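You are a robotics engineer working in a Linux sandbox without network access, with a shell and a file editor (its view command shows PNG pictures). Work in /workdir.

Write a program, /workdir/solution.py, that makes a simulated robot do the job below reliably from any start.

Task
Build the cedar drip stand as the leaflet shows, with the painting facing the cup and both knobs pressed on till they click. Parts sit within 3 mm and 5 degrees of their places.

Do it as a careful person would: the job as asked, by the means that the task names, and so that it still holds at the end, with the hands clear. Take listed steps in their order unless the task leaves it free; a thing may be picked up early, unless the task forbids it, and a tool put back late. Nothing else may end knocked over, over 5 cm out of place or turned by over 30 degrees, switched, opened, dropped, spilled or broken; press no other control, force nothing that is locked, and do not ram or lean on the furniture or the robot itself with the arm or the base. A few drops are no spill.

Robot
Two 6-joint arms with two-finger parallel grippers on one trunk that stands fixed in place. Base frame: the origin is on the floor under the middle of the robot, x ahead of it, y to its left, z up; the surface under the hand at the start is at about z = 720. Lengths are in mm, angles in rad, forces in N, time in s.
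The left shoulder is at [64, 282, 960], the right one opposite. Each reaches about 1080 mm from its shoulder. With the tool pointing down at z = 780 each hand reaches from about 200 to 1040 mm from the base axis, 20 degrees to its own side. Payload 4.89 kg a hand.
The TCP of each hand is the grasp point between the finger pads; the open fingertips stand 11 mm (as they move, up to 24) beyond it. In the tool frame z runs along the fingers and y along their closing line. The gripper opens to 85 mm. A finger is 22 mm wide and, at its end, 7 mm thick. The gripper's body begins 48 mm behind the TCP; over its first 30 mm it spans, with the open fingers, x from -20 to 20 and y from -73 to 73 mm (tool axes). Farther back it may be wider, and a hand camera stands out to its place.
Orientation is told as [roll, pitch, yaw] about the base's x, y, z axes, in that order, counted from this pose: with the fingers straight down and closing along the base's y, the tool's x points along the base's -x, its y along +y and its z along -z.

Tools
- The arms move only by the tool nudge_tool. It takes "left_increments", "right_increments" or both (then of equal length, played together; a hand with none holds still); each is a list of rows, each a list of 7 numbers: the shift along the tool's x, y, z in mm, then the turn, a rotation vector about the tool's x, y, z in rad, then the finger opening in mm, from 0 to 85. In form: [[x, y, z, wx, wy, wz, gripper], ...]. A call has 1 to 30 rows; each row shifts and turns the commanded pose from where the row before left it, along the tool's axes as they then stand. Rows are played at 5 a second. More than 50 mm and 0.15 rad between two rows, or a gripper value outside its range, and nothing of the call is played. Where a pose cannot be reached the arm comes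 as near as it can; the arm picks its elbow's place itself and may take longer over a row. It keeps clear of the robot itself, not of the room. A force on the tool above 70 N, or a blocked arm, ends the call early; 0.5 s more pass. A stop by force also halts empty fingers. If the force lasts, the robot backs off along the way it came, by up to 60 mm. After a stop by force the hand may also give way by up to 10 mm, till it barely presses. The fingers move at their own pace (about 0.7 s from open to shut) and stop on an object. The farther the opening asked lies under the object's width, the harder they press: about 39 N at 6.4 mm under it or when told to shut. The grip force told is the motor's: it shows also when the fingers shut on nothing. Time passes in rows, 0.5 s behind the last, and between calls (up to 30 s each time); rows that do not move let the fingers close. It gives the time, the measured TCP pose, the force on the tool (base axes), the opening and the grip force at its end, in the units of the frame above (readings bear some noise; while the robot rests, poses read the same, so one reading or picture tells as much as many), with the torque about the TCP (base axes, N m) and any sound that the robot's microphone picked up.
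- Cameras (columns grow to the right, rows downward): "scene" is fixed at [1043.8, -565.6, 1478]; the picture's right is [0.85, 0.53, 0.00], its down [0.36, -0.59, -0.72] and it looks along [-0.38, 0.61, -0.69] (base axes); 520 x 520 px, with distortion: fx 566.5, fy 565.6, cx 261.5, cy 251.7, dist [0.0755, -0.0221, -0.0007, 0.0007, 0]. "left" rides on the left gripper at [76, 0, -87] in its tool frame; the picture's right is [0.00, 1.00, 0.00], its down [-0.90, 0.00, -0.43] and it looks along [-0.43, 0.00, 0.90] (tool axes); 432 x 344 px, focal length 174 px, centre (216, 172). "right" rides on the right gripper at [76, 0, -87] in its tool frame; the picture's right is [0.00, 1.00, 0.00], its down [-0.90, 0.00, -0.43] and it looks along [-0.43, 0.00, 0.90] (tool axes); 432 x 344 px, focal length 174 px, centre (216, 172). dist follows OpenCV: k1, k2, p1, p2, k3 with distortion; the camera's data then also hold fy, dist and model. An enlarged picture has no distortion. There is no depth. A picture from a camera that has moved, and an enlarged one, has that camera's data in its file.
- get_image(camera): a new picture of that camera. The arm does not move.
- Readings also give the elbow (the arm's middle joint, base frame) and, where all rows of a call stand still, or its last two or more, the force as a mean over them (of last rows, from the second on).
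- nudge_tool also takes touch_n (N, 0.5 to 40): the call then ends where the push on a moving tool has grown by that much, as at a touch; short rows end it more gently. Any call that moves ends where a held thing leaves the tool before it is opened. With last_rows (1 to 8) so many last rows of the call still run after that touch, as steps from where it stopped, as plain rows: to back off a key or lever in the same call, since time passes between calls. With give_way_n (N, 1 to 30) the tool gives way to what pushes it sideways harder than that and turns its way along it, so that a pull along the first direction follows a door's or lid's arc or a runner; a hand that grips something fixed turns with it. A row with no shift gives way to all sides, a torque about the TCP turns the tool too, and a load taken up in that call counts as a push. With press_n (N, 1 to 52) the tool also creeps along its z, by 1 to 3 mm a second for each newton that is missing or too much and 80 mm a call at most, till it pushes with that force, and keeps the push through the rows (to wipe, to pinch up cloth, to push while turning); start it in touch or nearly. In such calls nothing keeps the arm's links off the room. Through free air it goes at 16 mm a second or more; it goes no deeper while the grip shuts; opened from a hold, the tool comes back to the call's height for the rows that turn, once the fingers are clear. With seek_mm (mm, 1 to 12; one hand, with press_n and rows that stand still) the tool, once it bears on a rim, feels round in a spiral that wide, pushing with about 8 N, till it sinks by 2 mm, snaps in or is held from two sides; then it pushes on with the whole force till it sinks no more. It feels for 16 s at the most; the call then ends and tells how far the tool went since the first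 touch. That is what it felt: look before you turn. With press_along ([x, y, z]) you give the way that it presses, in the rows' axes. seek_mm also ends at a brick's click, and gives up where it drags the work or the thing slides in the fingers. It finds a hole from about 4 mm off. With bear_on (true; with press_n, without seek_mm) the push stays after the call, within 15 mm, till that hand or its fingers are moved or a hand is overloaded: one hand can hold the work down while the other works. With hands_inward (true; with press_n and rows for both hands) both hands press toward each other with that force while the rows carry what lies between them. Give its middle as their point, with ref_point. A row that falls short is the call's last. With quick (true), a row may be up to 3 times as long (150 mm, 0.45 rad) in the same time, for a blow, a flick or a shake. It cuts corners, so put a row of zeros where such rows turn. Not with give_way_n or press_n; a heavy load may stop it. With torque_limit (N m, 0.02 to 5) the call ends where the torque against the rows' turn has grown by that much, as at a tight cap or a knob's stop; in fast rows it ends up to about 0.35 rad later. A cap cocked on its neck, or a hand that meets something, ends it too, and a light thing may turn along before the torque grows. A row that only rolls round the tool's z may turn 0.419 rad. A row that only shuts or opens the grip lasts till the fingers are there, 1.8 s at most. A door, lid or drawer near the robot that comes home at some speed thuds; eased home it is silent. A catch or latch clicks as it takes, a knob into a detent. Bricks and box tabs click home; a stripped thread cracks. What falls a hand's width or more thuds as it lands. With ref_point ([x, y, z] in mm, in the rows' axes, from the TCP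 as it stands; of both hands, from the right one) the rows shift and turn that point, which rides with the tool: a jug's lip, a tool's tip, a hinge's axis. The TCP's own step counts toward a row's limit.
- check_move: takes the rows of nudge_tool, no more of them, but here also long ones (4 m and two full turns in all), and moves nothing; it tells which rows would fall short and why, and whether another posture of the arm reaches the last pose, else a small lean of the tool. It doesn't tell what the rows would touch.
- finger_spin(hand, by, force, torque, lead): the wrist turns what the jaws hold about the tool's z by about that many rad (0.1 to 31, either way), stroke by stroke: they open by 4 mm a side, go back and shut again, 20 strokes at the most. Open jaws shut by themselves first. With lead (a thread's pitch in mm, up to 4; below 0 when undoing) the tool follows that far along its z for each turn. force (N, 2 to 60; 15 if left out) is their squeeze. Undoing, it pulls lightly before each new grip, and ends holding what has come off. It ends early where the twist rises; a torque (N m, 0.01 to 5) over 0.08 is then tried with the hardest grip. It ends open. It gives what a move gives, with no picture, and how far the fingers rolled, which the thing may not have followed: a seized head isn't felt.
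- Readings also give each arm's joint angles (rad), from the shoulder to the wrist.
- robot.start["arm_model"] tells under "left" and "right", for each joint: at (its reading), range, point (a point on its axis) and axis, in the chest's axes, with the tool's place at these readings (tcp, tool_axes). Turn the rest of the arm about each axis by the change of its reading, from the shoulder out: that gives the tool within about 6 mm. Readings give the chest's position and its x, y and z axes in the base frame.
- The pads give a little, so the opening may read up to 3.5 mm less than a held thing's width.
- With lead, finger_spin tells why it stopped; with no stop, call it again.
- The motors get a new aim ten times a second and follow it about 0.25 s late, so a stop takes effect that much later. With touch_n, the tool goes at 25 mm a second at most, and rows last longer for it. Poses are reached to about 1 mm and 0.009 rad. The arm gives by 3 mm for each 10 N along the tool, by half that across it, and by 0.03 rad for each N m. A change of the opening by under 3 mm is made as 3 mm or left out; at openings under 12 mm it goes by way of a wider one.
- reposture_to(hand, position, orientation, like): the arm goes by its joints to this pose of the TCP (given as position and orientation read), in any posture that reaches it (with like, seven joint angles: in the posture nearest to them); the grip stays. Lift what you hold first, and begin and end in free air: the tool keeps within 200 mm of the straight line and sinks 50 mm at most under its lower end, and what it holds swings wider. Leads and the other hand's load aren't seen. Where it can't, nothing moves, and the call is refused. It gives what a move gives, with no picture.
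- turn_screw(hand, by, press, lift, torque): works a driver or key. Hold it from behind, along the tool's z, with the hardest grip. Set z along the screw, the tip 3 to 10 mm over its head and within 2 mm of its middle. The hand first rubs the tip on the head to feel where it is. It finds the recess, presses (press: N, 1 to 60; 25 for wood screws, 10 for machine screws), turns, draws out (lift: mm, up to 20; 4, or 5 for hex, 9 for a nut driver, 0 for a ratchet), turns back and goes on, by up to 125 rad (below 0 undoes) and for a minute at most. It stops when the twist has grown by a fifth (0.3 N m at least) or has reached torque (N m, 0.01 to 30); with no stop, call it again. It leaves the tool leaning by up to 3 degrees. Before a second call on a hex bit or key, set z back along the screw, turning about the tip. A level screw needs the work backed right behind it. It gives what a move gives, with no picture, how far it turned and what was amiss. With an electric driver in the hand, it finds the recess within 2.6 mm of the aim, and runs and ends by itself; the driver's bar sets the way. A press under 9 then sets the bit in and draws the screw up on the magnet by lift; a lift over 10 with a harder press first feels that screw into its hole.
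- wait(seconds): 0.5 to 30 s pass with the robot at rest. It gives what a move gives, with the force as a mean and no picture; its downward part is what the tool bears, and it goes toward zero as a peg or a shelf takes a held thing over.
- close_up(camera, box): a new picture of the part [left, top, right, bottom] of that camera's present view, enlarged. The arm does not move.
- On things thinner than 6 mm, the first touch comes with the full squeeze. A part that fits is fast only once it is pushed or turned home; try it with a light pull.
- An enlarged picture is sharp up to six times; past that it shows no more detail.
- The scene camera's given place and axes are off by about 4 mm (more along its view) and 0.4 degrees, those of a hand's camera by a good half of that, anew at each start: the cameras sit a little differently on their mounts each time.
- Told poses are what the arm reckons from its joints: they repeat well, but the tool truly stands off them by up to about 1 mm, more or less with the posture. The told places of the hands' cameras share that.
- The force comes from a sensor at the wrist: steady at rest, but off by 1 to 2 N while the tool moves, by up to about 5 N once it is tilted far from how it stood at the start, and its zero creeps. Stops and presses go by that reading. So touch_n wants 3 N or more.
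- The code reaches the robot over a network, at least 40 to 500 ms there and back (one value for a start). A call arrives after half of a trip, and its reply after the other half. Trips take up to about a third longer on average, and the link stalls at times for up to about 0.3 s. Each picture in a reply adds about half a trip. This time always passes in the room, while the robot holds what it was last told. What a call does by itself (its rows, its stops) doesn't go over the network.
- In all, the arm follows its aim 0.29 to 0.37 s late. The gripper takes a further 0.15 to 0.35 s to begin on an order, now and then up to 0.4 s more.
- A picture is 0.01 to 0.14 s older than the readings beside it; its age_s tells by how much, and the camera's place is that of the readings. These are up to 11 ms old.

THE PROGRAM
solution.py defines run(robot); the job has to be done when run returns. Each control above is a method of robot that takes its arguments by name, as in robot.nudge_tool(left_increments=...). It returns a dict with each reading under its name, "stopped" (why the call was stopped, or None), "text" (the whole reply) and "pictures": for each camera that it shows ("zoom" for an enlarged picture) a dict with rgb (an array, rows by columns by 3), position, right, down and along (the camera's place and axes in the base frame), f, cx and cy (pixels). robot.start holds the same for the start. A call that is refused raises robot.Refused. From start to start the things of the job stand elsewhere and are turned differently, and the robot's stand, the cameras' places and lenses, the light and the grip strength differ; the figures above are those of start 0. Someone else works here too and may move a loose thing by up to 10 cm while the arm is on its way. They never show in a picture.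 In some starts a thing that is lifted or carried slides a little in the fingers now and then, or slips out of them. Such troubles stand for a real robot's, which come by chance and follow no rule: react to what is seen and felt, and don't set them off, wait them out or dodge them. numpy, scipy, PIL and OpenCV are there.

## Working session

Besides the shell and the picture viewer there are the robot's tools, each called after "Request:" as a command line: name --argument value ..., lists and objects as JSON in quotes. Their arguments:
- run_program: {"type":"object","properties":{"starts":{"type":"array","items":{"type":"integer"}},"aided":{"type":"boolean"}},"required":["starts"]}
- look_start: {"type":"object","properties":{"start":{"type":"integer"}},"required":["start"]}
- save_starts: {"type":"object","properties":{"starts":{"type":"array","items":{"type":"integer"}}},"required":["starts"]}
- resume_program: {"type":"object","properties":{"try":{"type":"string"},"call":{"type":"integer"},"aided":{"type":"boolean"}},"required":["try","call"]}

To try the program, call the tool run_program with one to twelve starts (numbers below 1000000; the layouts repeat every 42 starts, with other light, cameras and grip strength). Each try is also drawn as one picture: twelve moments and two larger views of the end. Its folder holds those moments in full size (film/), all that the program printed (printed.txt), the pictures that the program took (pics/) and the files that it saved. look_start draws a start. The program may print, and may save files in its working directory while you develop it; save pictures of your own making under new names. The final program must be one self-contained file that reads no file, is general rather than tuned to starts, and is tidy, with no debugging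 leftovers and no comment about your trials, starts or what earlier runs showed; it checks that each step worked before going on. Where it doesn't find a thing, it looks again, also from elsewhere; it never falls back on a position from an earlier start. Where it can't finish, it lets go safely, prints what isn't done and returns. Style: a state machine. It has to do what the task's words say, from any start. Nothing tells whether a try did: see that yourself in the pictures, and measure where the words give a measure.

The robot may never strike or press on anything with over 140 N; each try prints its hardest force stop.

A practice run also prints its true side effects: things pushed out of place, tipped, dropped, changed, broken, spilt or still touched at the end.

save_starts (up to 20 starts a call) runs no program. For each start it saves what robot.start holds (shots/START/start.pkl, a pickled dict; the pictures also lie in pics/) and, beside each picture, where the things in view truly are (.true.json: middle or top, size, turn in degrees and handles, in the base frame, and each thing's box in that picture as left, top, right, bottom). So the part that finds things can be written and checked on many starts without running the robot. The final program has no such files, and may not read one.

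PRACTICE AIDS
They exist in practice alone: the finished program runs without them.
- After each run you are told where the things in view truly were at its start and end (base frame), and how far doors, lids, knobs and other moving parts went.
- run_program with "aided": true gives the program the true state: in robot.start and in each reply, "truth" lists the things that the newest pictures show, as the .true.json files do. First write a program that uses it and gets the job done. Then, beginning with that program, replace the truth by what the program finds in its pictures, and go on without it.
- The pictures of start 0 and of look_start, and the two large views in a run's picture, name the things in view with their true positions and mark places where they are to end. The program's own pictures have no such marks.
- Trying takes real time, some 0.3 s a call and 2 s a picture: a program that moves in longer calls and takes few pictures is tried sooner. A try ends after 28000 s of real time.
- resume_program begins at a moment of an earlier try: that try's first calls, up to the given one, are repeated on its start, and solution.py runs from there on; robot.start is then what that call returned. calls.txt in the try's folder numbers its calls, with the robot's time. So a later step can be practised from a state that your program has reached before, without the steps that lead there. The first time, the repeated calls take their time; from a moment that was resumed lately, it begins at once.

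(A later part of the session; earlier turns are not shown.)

View /workdir/pics/m.png

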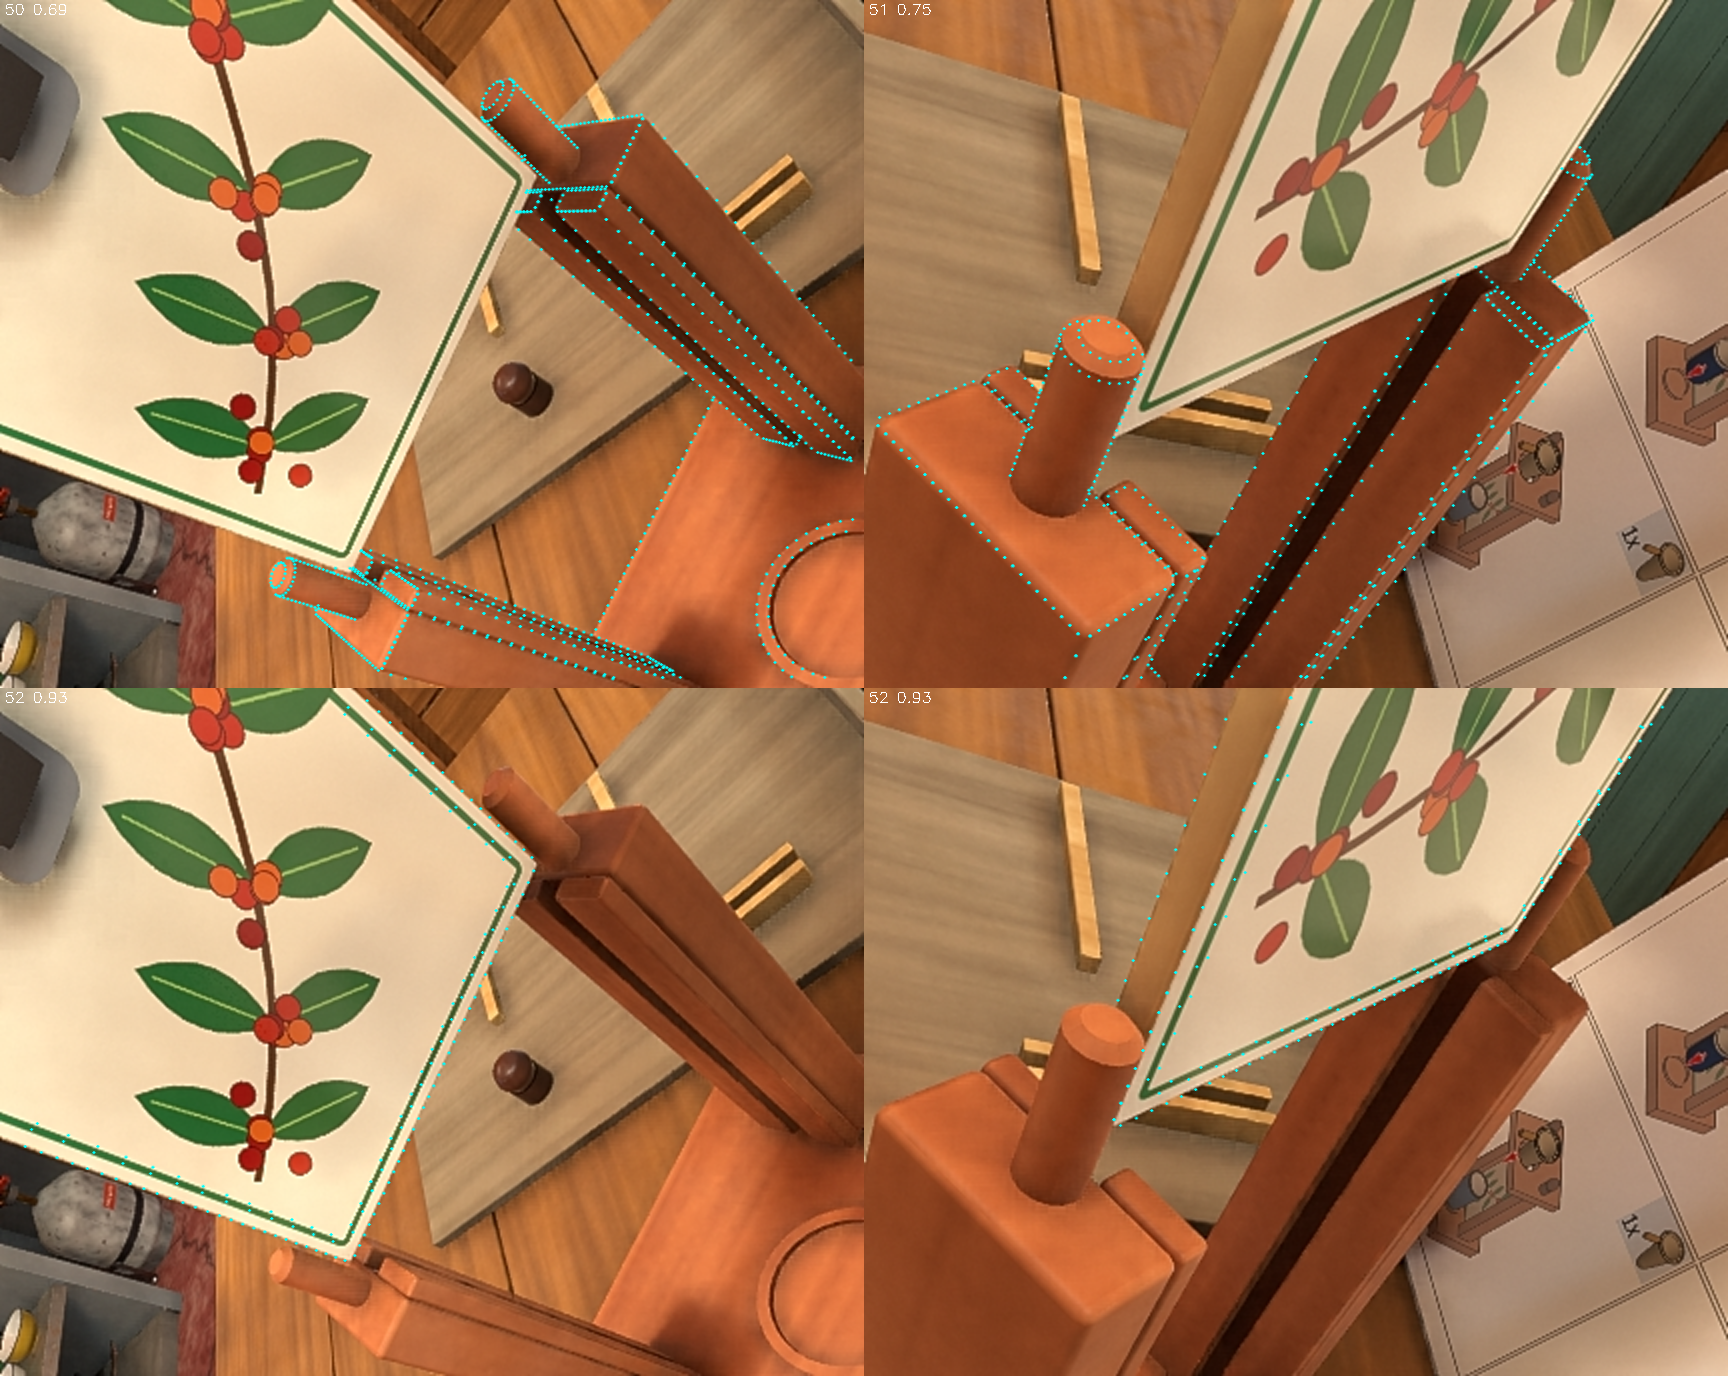

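```bash
cd /workdir && ls && wc -l src/*.py && cat src/10_geometry.py src/20_shapes.py
```

```text
__pycache__
bak
build.sh
dev
mk.sh
mont.py
pics
runs
shots
solution.py
src
start0
tab.py
   195 src/10_geometry.py
   240 src/20_shapes.py
   293 src/30_vision.py
   282 src/40_arm.py
   178 src/50_parts.py
   312 src/60_bench.py
   231 src/70_lookout.py
   428 src/80_builder.py
  2159 total
"""Builds the cedar drip stand: base, posts, panel, cup, top board, knobs, sock.

Every part is found by fitting its shape to the edges in the pictures. Grasps and
paths are picked with a model of the arms and of what stands on the table. A state
machine takes the leaflet's steps in order and checks each one before the next.
Poses are 4x4 matrices in the robot's base frame; lengths are in mm.
"""
import contextlib
import itertools

import cv2
import numpy as np
from scipy import ndimage
from scipy.spatial.transform import Rotation

EX, EY, EZ = np.eye(3)
DOWN = np.diag([-1.0, 1.0, -1.0])
HANDS = ("left", "right")
RANDOM = np.random.default_rng(0)
rad = np.radians


class Setback(Exception):
    """A step did not go as it should; the state machine decides what follows."""


# ---------------------------------------------------------------- poses

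def vec(*values):
    return np.array(values, float)


def unit(v):
    return v / np.maximum(np.linalg.norm(v, axis=-1, keepdims=True), 1e-9)


def turn(rotvec):
    return cv2.Rodrigues(np.asarray(rotvec, float))[0]


def turn_of(R):
    return Rotation.from_matrix(R).as_rotvec()


def about(axis, degrees):
    return turn(axis * rad(degrees))


def pose(R=None, p=(0, 0, 0)):
    T = np.eye(4)
    if R is not None:
        T[:3, :3] = R
    T[:3, 3] = p
    return T


def at(x, y, z, yaw=0.0):
    return pose(about(EZ, yaw), (x, y, z))


def inv(T):
    return pose(T[:3, :3].T, -T[:3, :3].T @ T[:3, 3])


def apply(T, points):
    return np.asarray(points, float) @ T[:3, :3].T + T[:3, 3]


def shifted(T, by):
    return pose(T[:3, :3], T[:3, 3] + by)


def raised(T, height):
    return shifted(T, EZ * height)


def backed(T, distance):
    return shifted(T, -T[:3, 2] * distance)


def frame(z, y):
    """The rotation with this z axis whose y axis is nearest to the given one."""
    z = unit(np.asarray(z, float))
    x = unit(np.cross(y, z))
    return np.column_stack([x, np.cross(z, x), z])


def blend(A, B, share):
    R = A[:3, :3] @ turn(share * turn_of(A[:3, :3].T @ B[:3, :3]))
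    return pose(R, A[:3, 3] + share * (B[:3, 3] - A[:3, 3]))


def gap(A, B):
    """Distance in mm and angle in degrees between two poses."""
    angle = np.linalg.norm(turn_of(A[:3, :3].T @ B[:3, :3]))
    return np.linalg.norm(A[:3, 3] - B[:3, 3]), np.degrees(angle)


def yaw_of(T):
    return np.degrees(np.arctan2(T[1, 0], T[0, 0]))


def tilt_of(T):
    return np.degrees(np.arccos(np.clip(T[2, 2], -1, 1)))


def wrap(degrees):
    return (degrees + 180.0) % 360.0 - 180.0


class Solids:
    """Boxes with rounded edges; a cylinder is a box that is rounded all round."""

    def __init__(self, poses=(), halves=(), radii=()):
        self.poses = np.array(poses, float).reshape(-1, 4, 4)
        self.halves = np.array(halves, float).reshape(-1, 3)
        self.radii = np.array(radii, float).reshape(-1)

    @staticmethod
    def box(x, y, z, T=np.eye(4), radius=0.0):
        low, high = np.array([x, y, z], float).T
        return Solids([T @ pose(p=(low + high) / 2)], [abs(high - low) / 2], [radius])

    @staticmethod
    def cylinder(radius, z, T=np.eye(4)):
        return Solids.box((-radius, radius), (-radius, radius), z, T, radius)

    def __add__(self, other):
        return Solids(np.concatenate([self.poses, other.poses]),
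                      np.concatenate([self.halves, other.halves]),
                      np.concatenate([self.radii, other.radii]))

    def placed(self, T):
        return Solids(T @ self.poses, self.halves, self.radii)

    def local(self, points):
        offsets = np.einsum("bi,bij->bj", self.poses[:, :3, 3], self.poses[:, :3, :3])
        return points @ self.poses[:, :3, :3] - offsets[:, None]

    def grown(self, by):
        return Solids(self.poses, self.halves + by, self.radii + by * (self.radii > 0))

    def distances(self, points):
        """Signed distances from each solid (rows) to each point (columns)."""
        d = abs(self.local(points)) - self.halves[:, None]
        r = self.radii[:, None]
        u, v, w = d[..., 0] + r, d[..., 1] + r, d[..., 2]
        side = np.sqrt(np.maximum(u, 0) ** 2 + np.maximum(v, 0) ** 2) + np.minimum(np.maximum(u, v), 0) - r
        return np.sqrt(np.maximum(side, 0) ** 2 + np.maximum(w, 0) ** 2) + np.minimum(np.maximum(side, w), 0)

    def room(self, lining):
        """The least gap between the solids and these balls, as far as it is under 60 mm."""
        rough = self.distances(lining[::8, :3]) - lining[::8, 3]
        near = rough.min(1) < 160
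        close = Solids(self.poses[near], self.halves[near], self.radii[near])
        return (close.distances(lining[:, :3]) - lining[:, 3]).min(initial=60.0)

    def hide(self, eye, points, grow=0.0):
        """Which of the points the solids hide from the eye."""
        if not len(self.radii) or not len(points):
            return np.zeros(len(points), bool)
        start = self.local(eye[None])
        way = self.local(points) - start
        way[abs(way) < 1e-6] = 1e-6
        half = np.maximum(self.halves + grow, 0.05)[:, None]
        a, b = (-half - start) / way, (half - start) / way
        enter, leave = np.minimum(a, b).max(2), np.maximum(a, b).min(2)
        round_ = self.radii > 0
        if round_.any():
            s, w = start[round_, :, :2], way[round_, :, :2]
            ww, sw = (w * w).sum(2), (s * w).sum(2)
            room = sw * sw - ww * ((s * s).sum(2) - half[round_, :, 0] ** 2)
            root = np.sqrt(np.maximum(room, 0))
            enter[round_] = np.maximum(enter[round_], (-sw - root) / ww)
            leave[round_] = np.minimum(leave[round_], (-sw + root) / ww)
        return ((enter < leave) & (enter < 1) & (leave > 0)).any(0)


def balls(solids, size):
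    """Balls (x, y, z, radius) of about this radius that line the solids."""
    found = []
    for T, half, radius in zip(solids.poses, solids.halves, solids.radii):
        r = min(size, half.min())
        ticks = [np.linspace(r - h, h - r, int(np.ceil(2 * (h - r) / (1.6 * size))) + 1) for h in half]
        grid = np.array(list(itertools.product(*ticks)))
        grid = grid[(abs(grid) > half - r - 1e-6).any(1)]
        if radius:
            spread = np.maximum(np.hypot(grid[:, 0], grid[:, 1]), 1e-6)
            grid[:, :2] *= (abs(grid[:, :2]).max(1) / spread)[:, None]
        found.append(np.column_stack([apply(T, grid), np.full(len(grid), r)]))
    return np.concatenate(found)


def moved_balls(T, B):
    return np.column_stack([apply(T, B[:, :3]), B[:, 3]])


# ---------------------------------------------------------------- shapes

class Shape:
    """A thing's edges, for the pictures, and its solids, for occlusion and clearance.

    An edge sample holds a point, its tangent, the normal of the face that it borders
    and the direction from the edge into that face. At least the share `least` of the
    samples has to show in a picture for the thing to count as seen.
    """

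    def __init__(self, material, step, least=0.42):
        self.material, self.step, self.least = material, step, least
        self.samples = np.zeros((0, 4, 3))
        self.lathes = []
        self.solids = Solids()
        self.screens = Solids()

    def add(self, points, tangents, normals, inwards):
        parts = np.broadcast_arrays(points, tangents, normals, inwards)
        self.samples = np.concatenate([self.samples, np.stack(parts, 1)])

    def line(self, a, b, normal, inward, step=None):
        a, b = np.asarray(a, float), np.asarray(b, float)
        n = max(2, int(np.linalg.norm(b - a) / (step or self.step)))
        self.add(a + np.outer((np.arange(n) + 0.7) / (n + 0.4), b - a), unit(b - a), normal, inward)

    def face(self, corners, normal, hole=False, step=None, end_step=None):
        corners = np.asarray(corners, float)
        for a, b in zip(corners, np.roll(corners, -1, 0)):
            inward = unit(np.cross(normal, b - a))
            if (inward @ (corners.mean(0) - a) < 0) != hole:
                inward = -inward
            self.line(a, b, normal, inward, end_step if end_step and a[2] == b[2] else step)

    def rectangle(self, x, y, z, normal=EZ, **options):
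        corners = [(x[0], y[0], z), (x[1], y[0], z), (x[1], y[1], z), (x[0], y[1], z)]
        self.face(corners, normal, **options)

    def block(self, x, y, z, bevel=0.0, without=(), solid=True, **options):
        """A box; `without` names faces to leave out, as (axis, side)."""
        spans = np.array([x, y, z], float) + vec(bevel, -bevel)
        for axis, side in itertools.product(range(3), range(2)):
            if (axis, side) not in without:
                corners = np.full((4, 3), spans[axis, side])
                corners[:, (axis + 1) % 3] = spans[(axis + 1) % 3, [0, 1, 1, 0]]
                corners[:, (axis + 2) % 3] = spans[(axis + 2) % 3, [0, 0, 1, 1]]
                self.face(corners, np.eye(3)[axis] * (2 * side - 1), **options)
        if solid:
            self.solid(Solids.box(x, y, z))

    def circle(self, radius, z, normal, inward, T=np.eye(4), step=None):
        """A circle about T's z axis; normal and inward are given as (radial, axial)."""
        n = max(12, int(2 * np.pi * radius / (step or self.step)))
        angles = np.arange(n) * 2 * np.pi / n
        out = np.column_stack([np.cos(angles), np.sin(angles), np.zeros(n)]) @ T[:3, :3].T
        axis = T[:3, 2]
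        self.add(T[:3, 3] + radius * out + z * axis, np.cross(axis, out),
                 unit(normal[0] * out + normal[1] * axis), unit(inward[0] * out + inward[1] * axis))

    def lathe(self, profile, T=np.eye(4), step=None):
        """A turned surface, from (radius, z) points that run upward; it shows its contour."""
        profile = np.asarray(profile, float)
        rows = []
        for a, b in zip(profile, profile[1:]):
            n = max(1, int(round(np.linalg.norm(b - a) / (step or self.step))))
            along = unit(b - a)
            rows += [[*(a + (b - a) * (i + 0.5) / n), along[1], -along[0]] for i in range(n)]
        self.lathes.append((T, np.array(rows)))

    def solid(self, solids, screen=True):
        self.solids += solids
        if screen:
            self.screens += solids

    def join(self, other, T):
        """Add another shape's edges and solids, placed at T."""
        samples = other.samples @ T[:3, :3].T
        samples[:, 0] += T[:3, 3]
        self.samples = np.concatenate([self.samples, samples])
        self.lathes += [(T @ own, rows) for own, rows in other.lathes]
        self.solids += other.solids.placed(T)
        self.screens += other.screens.placed(T)

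    def contours(self, eye):
        found = []
        for T, rows in self.lathes:
            e = apply(inv(T), eye)
            r, z, nr, nz = rows.T
            cosine = (nr * r + nz * (z - e[2])) / (nr * np.hypot(e[0], e[1]) + 1e-9)
            keep = abs(cosine) < 0.98
            for side in (1, -1):
                angle = np.arctan2(e[1], e[0]) + side * np.arccos(cosine[keep])
                out = np.column_stack([np.cos(angle), np.sin(angle), 0 * angle])
                points = out * r[keep, None] + np.outer(z[keep], EZ)
                normals = out * nr[keep, None] + np.outer(nz[keep], EZ)
                sight = unit(e - points)
                rest = np.stack([np.cross(sight, normals), sight, -normals], 1) @ T[:3, :3].T
                found.append(np.concatenate([apply(T, points)[:, None], rest], 1))
        return found

    def outline(self, eye):
        """The edge samples that can be seen from the eye, given in the shape's own frame."""
        samples = np.concatenate([self.samples] + self.contours(eye))
        samples = samples[(unit(eye - samples[:, 0]) * samples[:, 2]).sum(1) > 0.07]
        return samples[~self.screens.hide(eye, samples[:, 0] + 0.3 * samples[:, 3], -0.8)]


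POST_X, POST_Y, CUP_Y = 62.0, 20.0, -24.0
BASE_HEIGHT, RING_HEIGHT, RING_RADIUS = 20.0, 4.0, 31.0
POST_LENGTH, TENON_LENGTH, PIN_LENGTH = 160.0, 18.5, 27.0
TOP_THICKNESS, SOCK_HOLE_RADIUS = 14.0, 33.0
PANEL_HEIGHT, CUP_HEIGHT, SOCK_DEPTH = 120.0, 58.0, 78.0
KNOB_HEIGHT, BALL_RADIUS = 32.0, 11.7
TABLE, TRAY_HEIGHT, HOLDER_HEIGHT = 720.0, 8.0, 90.0
HANDLE = pose(frame(-EY, EZ), (0, 0, 7))
SHEET = pose(about(EY, -30.0))


def make_base():
    """Origin in the middle of the top face; the mortises lie toward +y, the back."""
    s = Shape("cedar", 4.0)
    s.block((-85, 85), (-70, 70), (-BASE_HEIGHT, 0), without=[(2, 0)])
    for x in (-POST_X, POST_X):
        s.rectangle((x - 7.4, x + 7.4), (POST_Y - 12.4, POST_Y + 12.4), 0, hole=True, step=1.5)
    ring = at(0, CUP_Y, 0)
    s.circle(RING_RADIUS, RING_HEIGHT, (0, 1), (-1, 0), ring)
    s.circle(RING_RADIUS - 4.4, RING_HEIGHT, (0, 1), (1, 0), ring)
    s.solid(Solids.cylinder(RING_RADIUS, (0, RING_HEIGHT), ring), screen=False)
    return s


def make_post():
    """Origin in the middle of the lower shoulder, z up to the pin, the groove toward +x."""
    s = Shape("cedar", 5.0)
    body, tip = (0, POST_LENGTH), POST_LENGTH + PIN_LENGTH
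    s.block((-12, 6), (-20, 20), body, bevel=0.3, end_step=1.5, without=[(0, 1)])
    s.block((6, 12), (-20, -4), body, bevel=0.3, end_step=1.5, without=[(0, 0)])
    s.block((6, 12), (4, 20), body, bevel=0.3, end_step=1.5, without=[(0, 0)])
    s.block((-7, 7), (-12, 12), (1.7 - TENON_LENGTH, 0), step=1.2, without=[(2, 1), (2, 0)], solid=False)
    s.rectangle((-5.3, 5.3), (-10.3, 10.3), -TENON_LENGTH, -EZ, step=1.5)
    s.solid(Solids.box((-7, 7), (-12, 12), (-TENON_LENGTH, 0)))
    s.lathe([(5, POST_LENGTH), (5, tip - 1.7)], step=1.2)
    s.circle(3.3, tip, (0, 1), (-1, 0), step=1.2)
    s.circle(5, tip - 1.7, (1, 1), (-1, 1), step=1.2)
    s.solid(Solids.cylinder(5, (POST_LENGTH, tip)))
    return s


def make_panel():
    """Origin in the middle of the lower edge; the painting with its border faces -y."""
    s = Shape("any", 3.0, 0.55)
    s.block((-55, 55), (-3, 3), (0, PANEL_HEIGHT), bevel=0.15)
    for inset in (3.8, 5.3):
        x, low, high = 55 - inset, inset, PANEL_HEIGHT - inset
        s.face([(-x, -3, low), (x, -3, low), (x, -3, high), (-x, -3, high)], -EY, step=6.0)
    return s


def make_cup():
    """Origin in the middle of the foot."""
    s = Shape("any", 2.0, 0.65)
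    s.lathe([(24.9, 3.5), (27.6, CUP_HEIGHT - 2)])
    s.circle(28.4, CUP_HEIGHT, (0.5, 1), (-1, 0))
    s.circle(25.1, CUP_HEIGHT, (0, 1), (1, 0))
    s.circle(24.7, 2.3, (1, -0.05), (0, 1))
    s.solid(Solids.cylinder(26, (0, CUP_HEIGHT / 2)) + Solids.cylinder(28, (CUP_HEIGHT / 2, CUP_HEIGHT)), False)
    return s


def make_top():
    """Origin in the middle of the underside; the pin holes lie toward +y."""
    s = Shape("cedar", 4.0)
    z, r = (0, TOP_THICKNESS), SOCK_HOLE_RADIUS
    s.block((-85, 85), (-70, 70), z, solid=False)
    for level, up in zip(z, (-1, 1)):
        s.circle(r - 0.1, level, (0, up), (1, 0), at(0, CUP_Y, 0), 3.0)
        for x in (-POST_X, POST_X):
            s.circle(5.2, level, (0, up), (1, 0), at(x, POST_Y, 0), 1.0)
    s.solid(Solids.box((-85, -r), (-70, 70), z) + Solids.box((r, 85), (-70, 70), z)
            + Solids.box((-r, r), (CUP_Y + r, 70), z) + Solids.box((-r, r), (-70, CUP_Y - r), z))
    return s


def make_knob():
    """Origin in the mouth of the bore, z toward the ball."""
    s = Shape("dim", 1.0, 0.58)
    angles = rad(np.arange(-25, 90, 5.0))
    s.lathe([(10.9, 0), (10.9, 14)])
    s.lathe(np.column_stack([BALL_RADIUS * np.cos(angles), KNOB_HEIGHT + BALL_RADIUS * (np.sin(angles) - 1)]))
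    s.circle(10.9, 0, (1, 0), (0, 1))
    s.circle(10.9, 0, (0, -1), (-1, 0))
    s.circle(4.9, 0, (0, -1), (1, 0))
    s.circle(10.9, 14, (1, 0), (0, -1), step=1.5)
    s.solid(Solids.cylinder(12, (0, KNOB_HEIGHT)), screen=False)
    s.screens += Solids.cylinder(11, (0, 25))
    return s


def make_sock():
    """Origin under the middle of the ring, the handle toward -y."""
    s = Shape("any", 2.0, 0.5)
    s.circle(28, 4.2, (0, 1), (1, 0))
    s.circle(37.9, 3.2, (1, 1), (-1, 0))
    s.lathe([(7, 50), (7, 85)], HANDLE, 0.8)
    s.circle(6, 88.3, (1, 0), (0, -1), HANDLE, 1.0)
    s.solid(Solids.cylinder(38, (0, 6)) + Solids.cylinder(7, (46, 88), HANDLE)
            + Solids.cylinder(30, (-30, 0)) + Solids.cylinder(23, (-SOCK_DEPTH, -30)), screen=False)
    return s


def make_tray():
    """Origin in the middle of the top face; the lip is at the -x end."""
    s = Shape("grey", 8.0, 0.35)
    s.block((-155, 155), (-120, 120), (-TRAY_HEIGHT, 0), without=[(2, 0), (0, 0)])
    s.block((-155, -147), (-120, 120), (0, 22), without=[(2, 0)])
    return s


def make_leaflet():
    """Origin in the middle of the sheet's foot; it faces +x and leans back on its prop."""
    s = Shape("any", 8.0)
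    s.face(apply(SHEET, [(0, -210, 0), (0, 210, 0), (0, 210, 302), (0, -210, 302)]), SHEET[:3, 0])
    s.solid(Solids.box((-4, 0), (-210, 210), (0, 304), SHEET))
    s.solid(Solids.box((-195, -70), (-210, 210), (0, 130)), screen=False)
    return s


def make_bowl():
    """The white collecting cup, which is only to be kept clear of."""
    s = Shape("any", 4.0, 0.55)
    s.circle(50, 50, (0, 1), (-1, 0))
    s.solid(Solids.cylinder(52, (0, 50)))
    return s


BASE, POST, PANEL, CUP = make_base(), make_post(), make_panel(), make_cup()
TOP, KNOB, SOCK = make_top(), make_knob(), make_sock()
TRAY, LEAFLET, BOWL = make_tray(), make_leaflet(), make_bowl()
```

```bash
cd /workdir && cat src/30_vision.py
```

```text
# ---------------------------------------------------------------- pictures

EDGE_WEIGHTS = vec(1.0, 1.2, 0.5)


def ramp(x, low, high):
    return np.clip((x - low) / (high - low), 0, 1)


class View:
    """One undistorted picture with its camera's pose and what hides things from it."""

    def __init__(self, picture, tint=(0.0, 0.0)):
        self.T = pose(frame(picture["along"], picture["down"]), picture["position"])
        self.f, self.centre = picture["f"], vec(picture["cx"], picture["cy"])
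        self.rgb = np.asarray(picture["rgb"], np.float32)
        self.size = vec(self.rgb.shape[1], self.rgb.shape[0])
        self.screens = Solids()
        smooth = cv2.GaussianBlur(self.rgb, (0, 0), 0.8)
        r, g, b = np.log(smooth + 6).transpose(2, 0, 1)
        self.light = smooth.mean(2)
        self.warmth, self.yellow = r - g, g - b
        self.balance(tint)
        layers = np.dstack([np.log(self.light + 15), self.redness, self.warmth])
        slope = np.sqrt(sum(g ** 2 for g in np.gradient(layers, axis=(0, 1))) @ EDGE_WEIGHTS / 2)
        self.grain = np.minimum(cv2.medianBlur(np.uint8(np.minimum(slope * 2000, 255)), 17) / np.float32(2000), 0.035)

    def balance(self, tint):
        """Take a colour cast out."""
        self.warmth, self.yellow = self.warmth - float(tint[0]), self.yellow - float(tint[1])
        self.redness = self.warmth - 0.8 * self.yellow
        self.masks = {}

    @property
    def eye(self):
        return self.T[:3, 3]

    def project(self, points):
        """Pixels and depths of points."""
        local = apply(inv(self.T), points)
        depth = np.maximum(local[..., 2], 1.0)
        return self.centre - 0.5 + self.f * local[..., :2] / depth[..., None], depth

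    def rays(self, pixels):
        flat = (np.asarray(pixels, float) + 0.5 - self.centre) / self.f
        return unit(np.concatenate([flat, np.ones_like(flat[..., :1])], -1)) @ self.T[:3, :3].T

    def on_level(self, pixels, z):
        rays = self.rays(pixels)
        return self.eye + rays * ((z - self.eye[2]) / np.minimum(rays[..., 2:], -1e-3))

    def shows(self, points, margin=4, grow=2.0):
        pixels, depth = self.project(points)
        inside = ((pixels > margin) & (pixels < self.size - 1 - margin)).all(1) & (depth > 30)
        inside[inside] = ~self.screens.hide(self.eye, points[inside], grow)
        return inside

    def material(self, name):
        """How much each pixel looks like the material, from 0 to 1."""
        if name not in self.masks:
            if name == "cedar":
                mask = ramp(self.redness, 0.07, 0.17) * ramp(self.warmth, 0.3, 0.42)
            elif name == "dark":
                mask = ramp(self.redness, 0.03, 0.13) * ramp(self.light, 125, 85)
            elif name == "dim":
                mask = np.maximum(self.material("dark"), ramp(self.light, 55, 40))
            elif name == "grey":
                mask = ramp(self.warmth + self.yellow, 0.85, 0.68) * ramp(self.light, 25, 45)
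            elif name == "enamel":
                mask = 0.7 * ramp(self.warmth + self.yellow, 0.25, -0.1) + 0.3 * ramp(self.yellow, 0.45, 0.33)
            elif name == "wood":
                mask = ramp(self.yellow, 0.3, 0.4) * ramp(self.redness, 0.16, 0.1)
            else:
                mask = np.ones_like(self.light)
            self.masks[name] = mask.astype(np.float32)
        return self.masks[name]


def sample(image, pixels):
    """The image's values at an array of pixels with two leading axes."""
    pixels = pixels.astype(np.float32)
    return cv2.remap(image, pixels[..., 0], pixels[..., 1], cv2.INTER_LINEAR, borderMode=cv2.BORDER_REPLICATE)


class Traces:
    """A view's edge strength along the normals of a shape's edges, around one pose."""

    def __init__(self, shape, T, view, reach, pivot, screens):
        samples = shape.outline(apply(inv(T), view.eye))
        points = apply(T, samples[:, 0])
        keep = view.shows(points) & ~screens.hide(view.eye, points, -0.8)
        self.samples, points = samples[keep], points[keep]
        self.count = len(points)
        if self.count < 4:
            self.count = 0
            return
        tangents, inwards = (self.samples[:, k] @ T[:3, :3].T for k in (1, 3))
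        pixels, depth = view.project(points)
        along = unit(view.project(points + 0.1 * tangents)[0] - pixels)
        across = along[:, ::-1] * vec(1, -1)
        into = view.project(points + 0.1 * inwards)[0] - pixels
        across *= np.where((across * into).sum(1) < 0, -1, 1)[:, None]
        self.pixels, self.across, self.scale = pixels, across, view.f / depth
        pull = np.column_stack([across, -((pixels + 0.5 - view.centre) * across).sum(1) / view.f])
        pull = pull @ inv(view.T)[:3, :3] @ T[:3, :3] * self.scale[:, None]
        self.slopes = np.hstack([pull, np.cross(self.samples[:, 0] - pivot, pull)])
        self.half = int(np.clip(reach * np.median(self.scale), 3, 60)) + 4
        steps = np.arange(-self.half, self.half + 1.0)
        grid = pixels[:, None] + across[:, None] * steps[:, None]
        layers = np.dstack([view.light, view.redness, view.warmth, view.material(shape.material)])
        trace = sum(sample(layers, grid + k * along[:, None]) for k in (-1.5, 0, 1.5)) / 3
        change = np.gradient(trace[..., :3], axis=1)
        change[..., 0] /= ndimage.uniform_filter1d(trace[..., 0], 9, axis=1) + 15
        self.strength = np.sqrt(change ** 2 @ EDGE_WEIGHTS)
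        inside = np.maximum(np.roll(trace[..., 3], -2, 1), np.roll(trace[..., 3], -3, 1))
        peak = (self.strength >= np.roll(self.strength, 1, 1)) & (self.strength > np.roll(self.strength, -1, 1))
        peak[:, :2] = peak[:, -3:] = False
        self.peaks = peak * ramp(self.strength - 1.2 * sample(view.grain, grid), 0.003, 0.025) * (0.15 + 0.85 * inside)
        self.peaks *= 0.7 + 0.3 * ramp(self.strength, 0.03, 0.12)
        before, after = np.roll(self.strength, 1, 1), np.roll(self.strength, -1, 1)
        bend = np.minimum(before + after - 2 * self.strength, -1e-6)
        self.places = steps + np.clip(0.5 * (before - after) / bend, -0.5, 0.5)

    def support(self, moves, width):
        """For each small move of the shape, how much edge lies under its samples."""
        steps = np.arange(-self.half, self.half + 1.0)
        field = np.zeros_like(self.peaks)
        spread = max(width * np.median(self.scale), 0.8)
        for k in range(-int(2 * spread), int(2 * spread) + 1):
            near = abs(steps - k) <= self.half
            field = np.maximum(field, np.roll(self.peaks, k, 1) * near * np.exp(-0.5 * (k / spread) ** 2))
        index = np.clip(np.rint(moves @ self.slopes.T).astype(int) + self.half, 0, 2 * self.half)
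        return field[np.arange(self.count), index].sum(1)

    def match(self, move, width):
        """For each sample the offset of its likeliest edge, in pixels, and a weight."""
        spread = np.maximum(width * self.scale, 0.9)[:, None]
        miss = (self.places - (self.slopes @ move)[:, None]) / spread
        weights = self.peaks / (1 + miss ** 2) ** 2
        best = np.arange(self.count), weights.argmax(1)
        return self.places[best], weights[best]


class Fit:
    """A fitted pose, with the share and the number of edge samples that agree."""

    def __init__(self, T, share=0.0, count=0, least=1.0):
        self.T, self.share, self.count = T, share, count
        self.good = share >= least and count >= 20

    def worth(self):
        """Agreeing samples less those that disagree, to choose between fits."""
        return self.count * (self.share - 0.38)


def nudged(T, move, pivot):
    R = turn(move[3:])
    return T @ pose(R, move[:3] + pivot - R @ pivot)


def fit(shape, T, views, shift, angle, screens=Solids(), pivot=None, tries=1200):
    """Fit the shape's pose to the views, starting from T.

    `shift` (mm) and `angle` (degrees) tell how far off T may be along and about the
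    shape's own axes; a 3x3 `shift` or `angle` gives other axes as its columns.
    """
    centres = shape.solids.poses[:, :3, 3]
    pivot = centres[0] if pivot is None else np.asarray(pivot, float)
    basis = np.zeros((6, 6))
    for k, spread in ((0, shift), (3, rad(angle))):
        basis[k:k + 3, k:k + 3] = spread if np.ndim(spread) == 2 else np.eye(3) * spread
    extent = np.linalg.norm(shape.samples[:, 0] - pivot, axis=1).max()
    reach = 1.3 * np.hypot(np.linalg.norm(basis[:3], axis=0).max(),
                           extent * np.linalg.norm(basis[3:], axis=0).max())
    state, result = np.zeros(6), Fit(T)
    for stage, width in enumerate((max(reach / 6, 0.5), max(reach / 14, 0.35), 0.3, 0.2)):
        now = nudged(T, basis @ state, pivot)
        traces = [Traces(shape, now, v, max(reach / 3 ** stage, 1.5), pivot, screens) for v in views]
        traces = [t for t in traces if t.count]
        if not traces:
            return Fit(T)
        step = np.zeros(6)
        if stage < 2 and tries:
            for scatter in (0.55 / 3 ** stage, 0.2 / 3 ** stage):
                steps = step + RANDOM.normal(size=(tries, 6)) * scatter * RANDOM.uniform(0.2, 1.2, (tries, 1))
                steps[0] = step
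                score = sum(t.support(steps @ basis.T, width) for t in traces)
                step = steps[np.argmax(score * (1 - 0.02 * ((state + steps) ** 2).sum(1)))]
        for _ in range(8):
            A, b = np.eye(6) * 4.0, -4.0 * state
            for t in traces:
                offsets, weights = t.match(basis @ step, width)
                J = t.slopes @ basis
                weights = weights / (1.0 + (0.5 * t.scale) ** 2)
                A, b = A + J.T @ (J * weights[:, None]), b + J.T @ (weights * offsets)
            step = np.linalg.solve(A, b)
        state = state + step
        agreement = np.concatenate([t.match(basis @ step, 0.6)[1] for t in traces])
        share = np.minimum(agreement / 0.5, 1).mean()
        result = Fit(nudged(T, basis @ state, pivot), share, len(agreement), shape.least)
    return result


class Subject:
    """A shape in the pose where it is thought to be, with all else that may hide it."""

    def __init__(self, shape, T, screens):
        self.shape, self.T, self.screens = shape, T, screens

    def visible(self, eye, centre, radius):
        """The points of its edges, around the centre, that show from the eye."""
        points = apply(self.T, self.shape.outline(apply(inv(self.T), eye))[:, 0])
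        points = points[np.linalg.norm(points - centre, axis=1) < radius]
        return points[~self.screens.hide(eye, points, -0.8)]

    def fit(self, views, shift, angle, pivot, starts=None):
        """The fit, from one or several starting poses, that explains the most of what is seen."""
        fits = [fit(self.shape, T, views, shift, angle, self.screens, pivot, 800) for T in starts or [self.T]]
        fits = sorted(fits, key=lambda f: -f.worth())[:5]
        if starts:
            fits = [fit(self.shape, f.T, views, np.multiply(shift, 0.3), np.multiply(angle, 0.3), self.screens, pivot, 400)
                    for f in fits]
        return max(fits, key=Fit.worth)


CELL = 4.0
GRID = np.stack(np.meshgrid(np.arange(300, 1164, CELL), np.arange(-760, 704, CELL)), -1)
CELLS = GRID.reshape(-1, 2)


def colour_cast(views):
    """How far the table's wood is off its true colour in these views."""
    points = np.insert(GRID[60:-60:3, 40:160:3].reshape(-1, 2), 2, TABLE, 1)
    colours = np.vstack([sample(np.dstack([v.warmth, v.yellow, v.material("wood")]),
                                v.project(points[v.shows(points)])[0][None])[0] for v in views])
    wood = colours[colours[:, 2] > 0.5, :2]
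    return np.median(wood, 0) - vec(0.44, 0.54) if len(wood) > 100 else np.zeros(2)


def level_map(views, material, z, screens=Solids()):
    """For each cell of the grid at this height, how well all views agree on the material."""
    points = np.insert(GRID, 2, z, -1)
    coarse = points[::2, ::2].reshape(-1, 3)
    total, count = np.zeros(GRID.shape[:2]), np.zeros(GRID.shape[:2])
    for view in views:
        seen = view.shows(coarse)
        seen[seen] = ~screens.hide(view.eye, coarse[seen])
        seen = seen.reshape(len(GRID) // 2, -1).repeat(2, 0).repeat(2, 1)
        total += seen * np.log(sample(view.material(material), view.project(points)[0]) + 0.08)
        count += seen
    return np.where(count > 0, np.exp(total / np.maximum(count, 1)) - 0.08, 0).astype(np.float32)


def footprints(field, solids, rest, yaws, region, count):
    """The best (score, pose) at which the solids, lying as `rest`, match a level map."""
    lying = solids.placed(rest)
    half = int((np.hypot(*lying.poses[:, :2, 3].T) + np.linalg.norm(lying.halves, axis=1)).max() / CELL) + 4
    ticks = np.arange(-half, half + 1) * CELL
    points = np.insert(np.stack(np.meshgrid(ticks, ticks), -1).reshape(-1, 2), 2, 0.0, 1)
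    inside = lying.hide(vec(0, 0, 1e5), points).reshape(len(ticks), -1)
    around = ndimage.binary_dilation(inside, iterations=4) & ~ndimage.binary_dilation(inside)
    kernel = (inside / inside.sum() - around / around.sum()).astype(np.float32)
    turned = [cv2.warpAffine(kernel, cv2.getRotationMatrix2D((half, half), -yaw, 1), kernel.shape) for yaw in yaws]
    scores = np.array([cv2.filter2D(field, -1, k) * region for k in turned])
    highest = np.array([cv2.dilate(layer, np.ones((7, 7))) for layer in scores])
    highest = np.maximum(highest, np.maximum(np.roll(highest, 1, 0), np.roll(highest, -1, 0)))
    peaks = np.argwhere((scores == highest) & (scores > 0.08))
    peaks = peaks[np.argsort(-scores[tuple(peaks.T)])[:count]]
    return [(scores[k, i, j], at(*GRID[i, j], 0, yaws[k]) @ rest) for k, i, j in peaks]


def blobs(field, inner, outer, region, count):
    """The best (score, place) at which a level map has a round patch with nothing like it around."""
    ticks = np.arange(-outer - 12, outer + 13, CELL)
    offsets = ticks + 1j * ticks[:, None]
    ring = (abs(offsets) >= outer) & (abs(offsets) <= outer + 12)
    masks = [abs(offsets) <= inner] + [ring & (np.angle(offsets, True) % 360 // 60 == k) for k in range(6)]
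    inside, *around = (cv2.filter2D(field, -1, np.float32(mask / mask.sum())) for mask in masks)
    scores = (inside - 0.6 * np.mean(around, 0) - 0.4 * np.max(around, 0)) * region
    peaks = np.argwhere((scores == cv2.dilate(scores, np.ones((7, 7)))) & (scores > 0.05))
    return [(scores[i, j], GRID[i, j]) for i, j in sorted(peaks, key=lambda peak: -scores[tuple(peak)])[:count]]


def thickest(views, material, near):
    """The point, close to the given one, around which the views show the most of the material."""
    offsets = np.array(list(itertools.product(np.arange(-15, 16, 1.5), repeat=3)))
    score = -(offsets ** 2).sum(1) / 4000
    for view in views:
        blurred = cv2.GaussianBlur(view.material(material), (0, 0), 7 * view.f / view.project(near)[1])
        score = score + sample(blurred, view.project(near + offsets)[0][None])[0]
    return near + offsets[score.argmax()]
```

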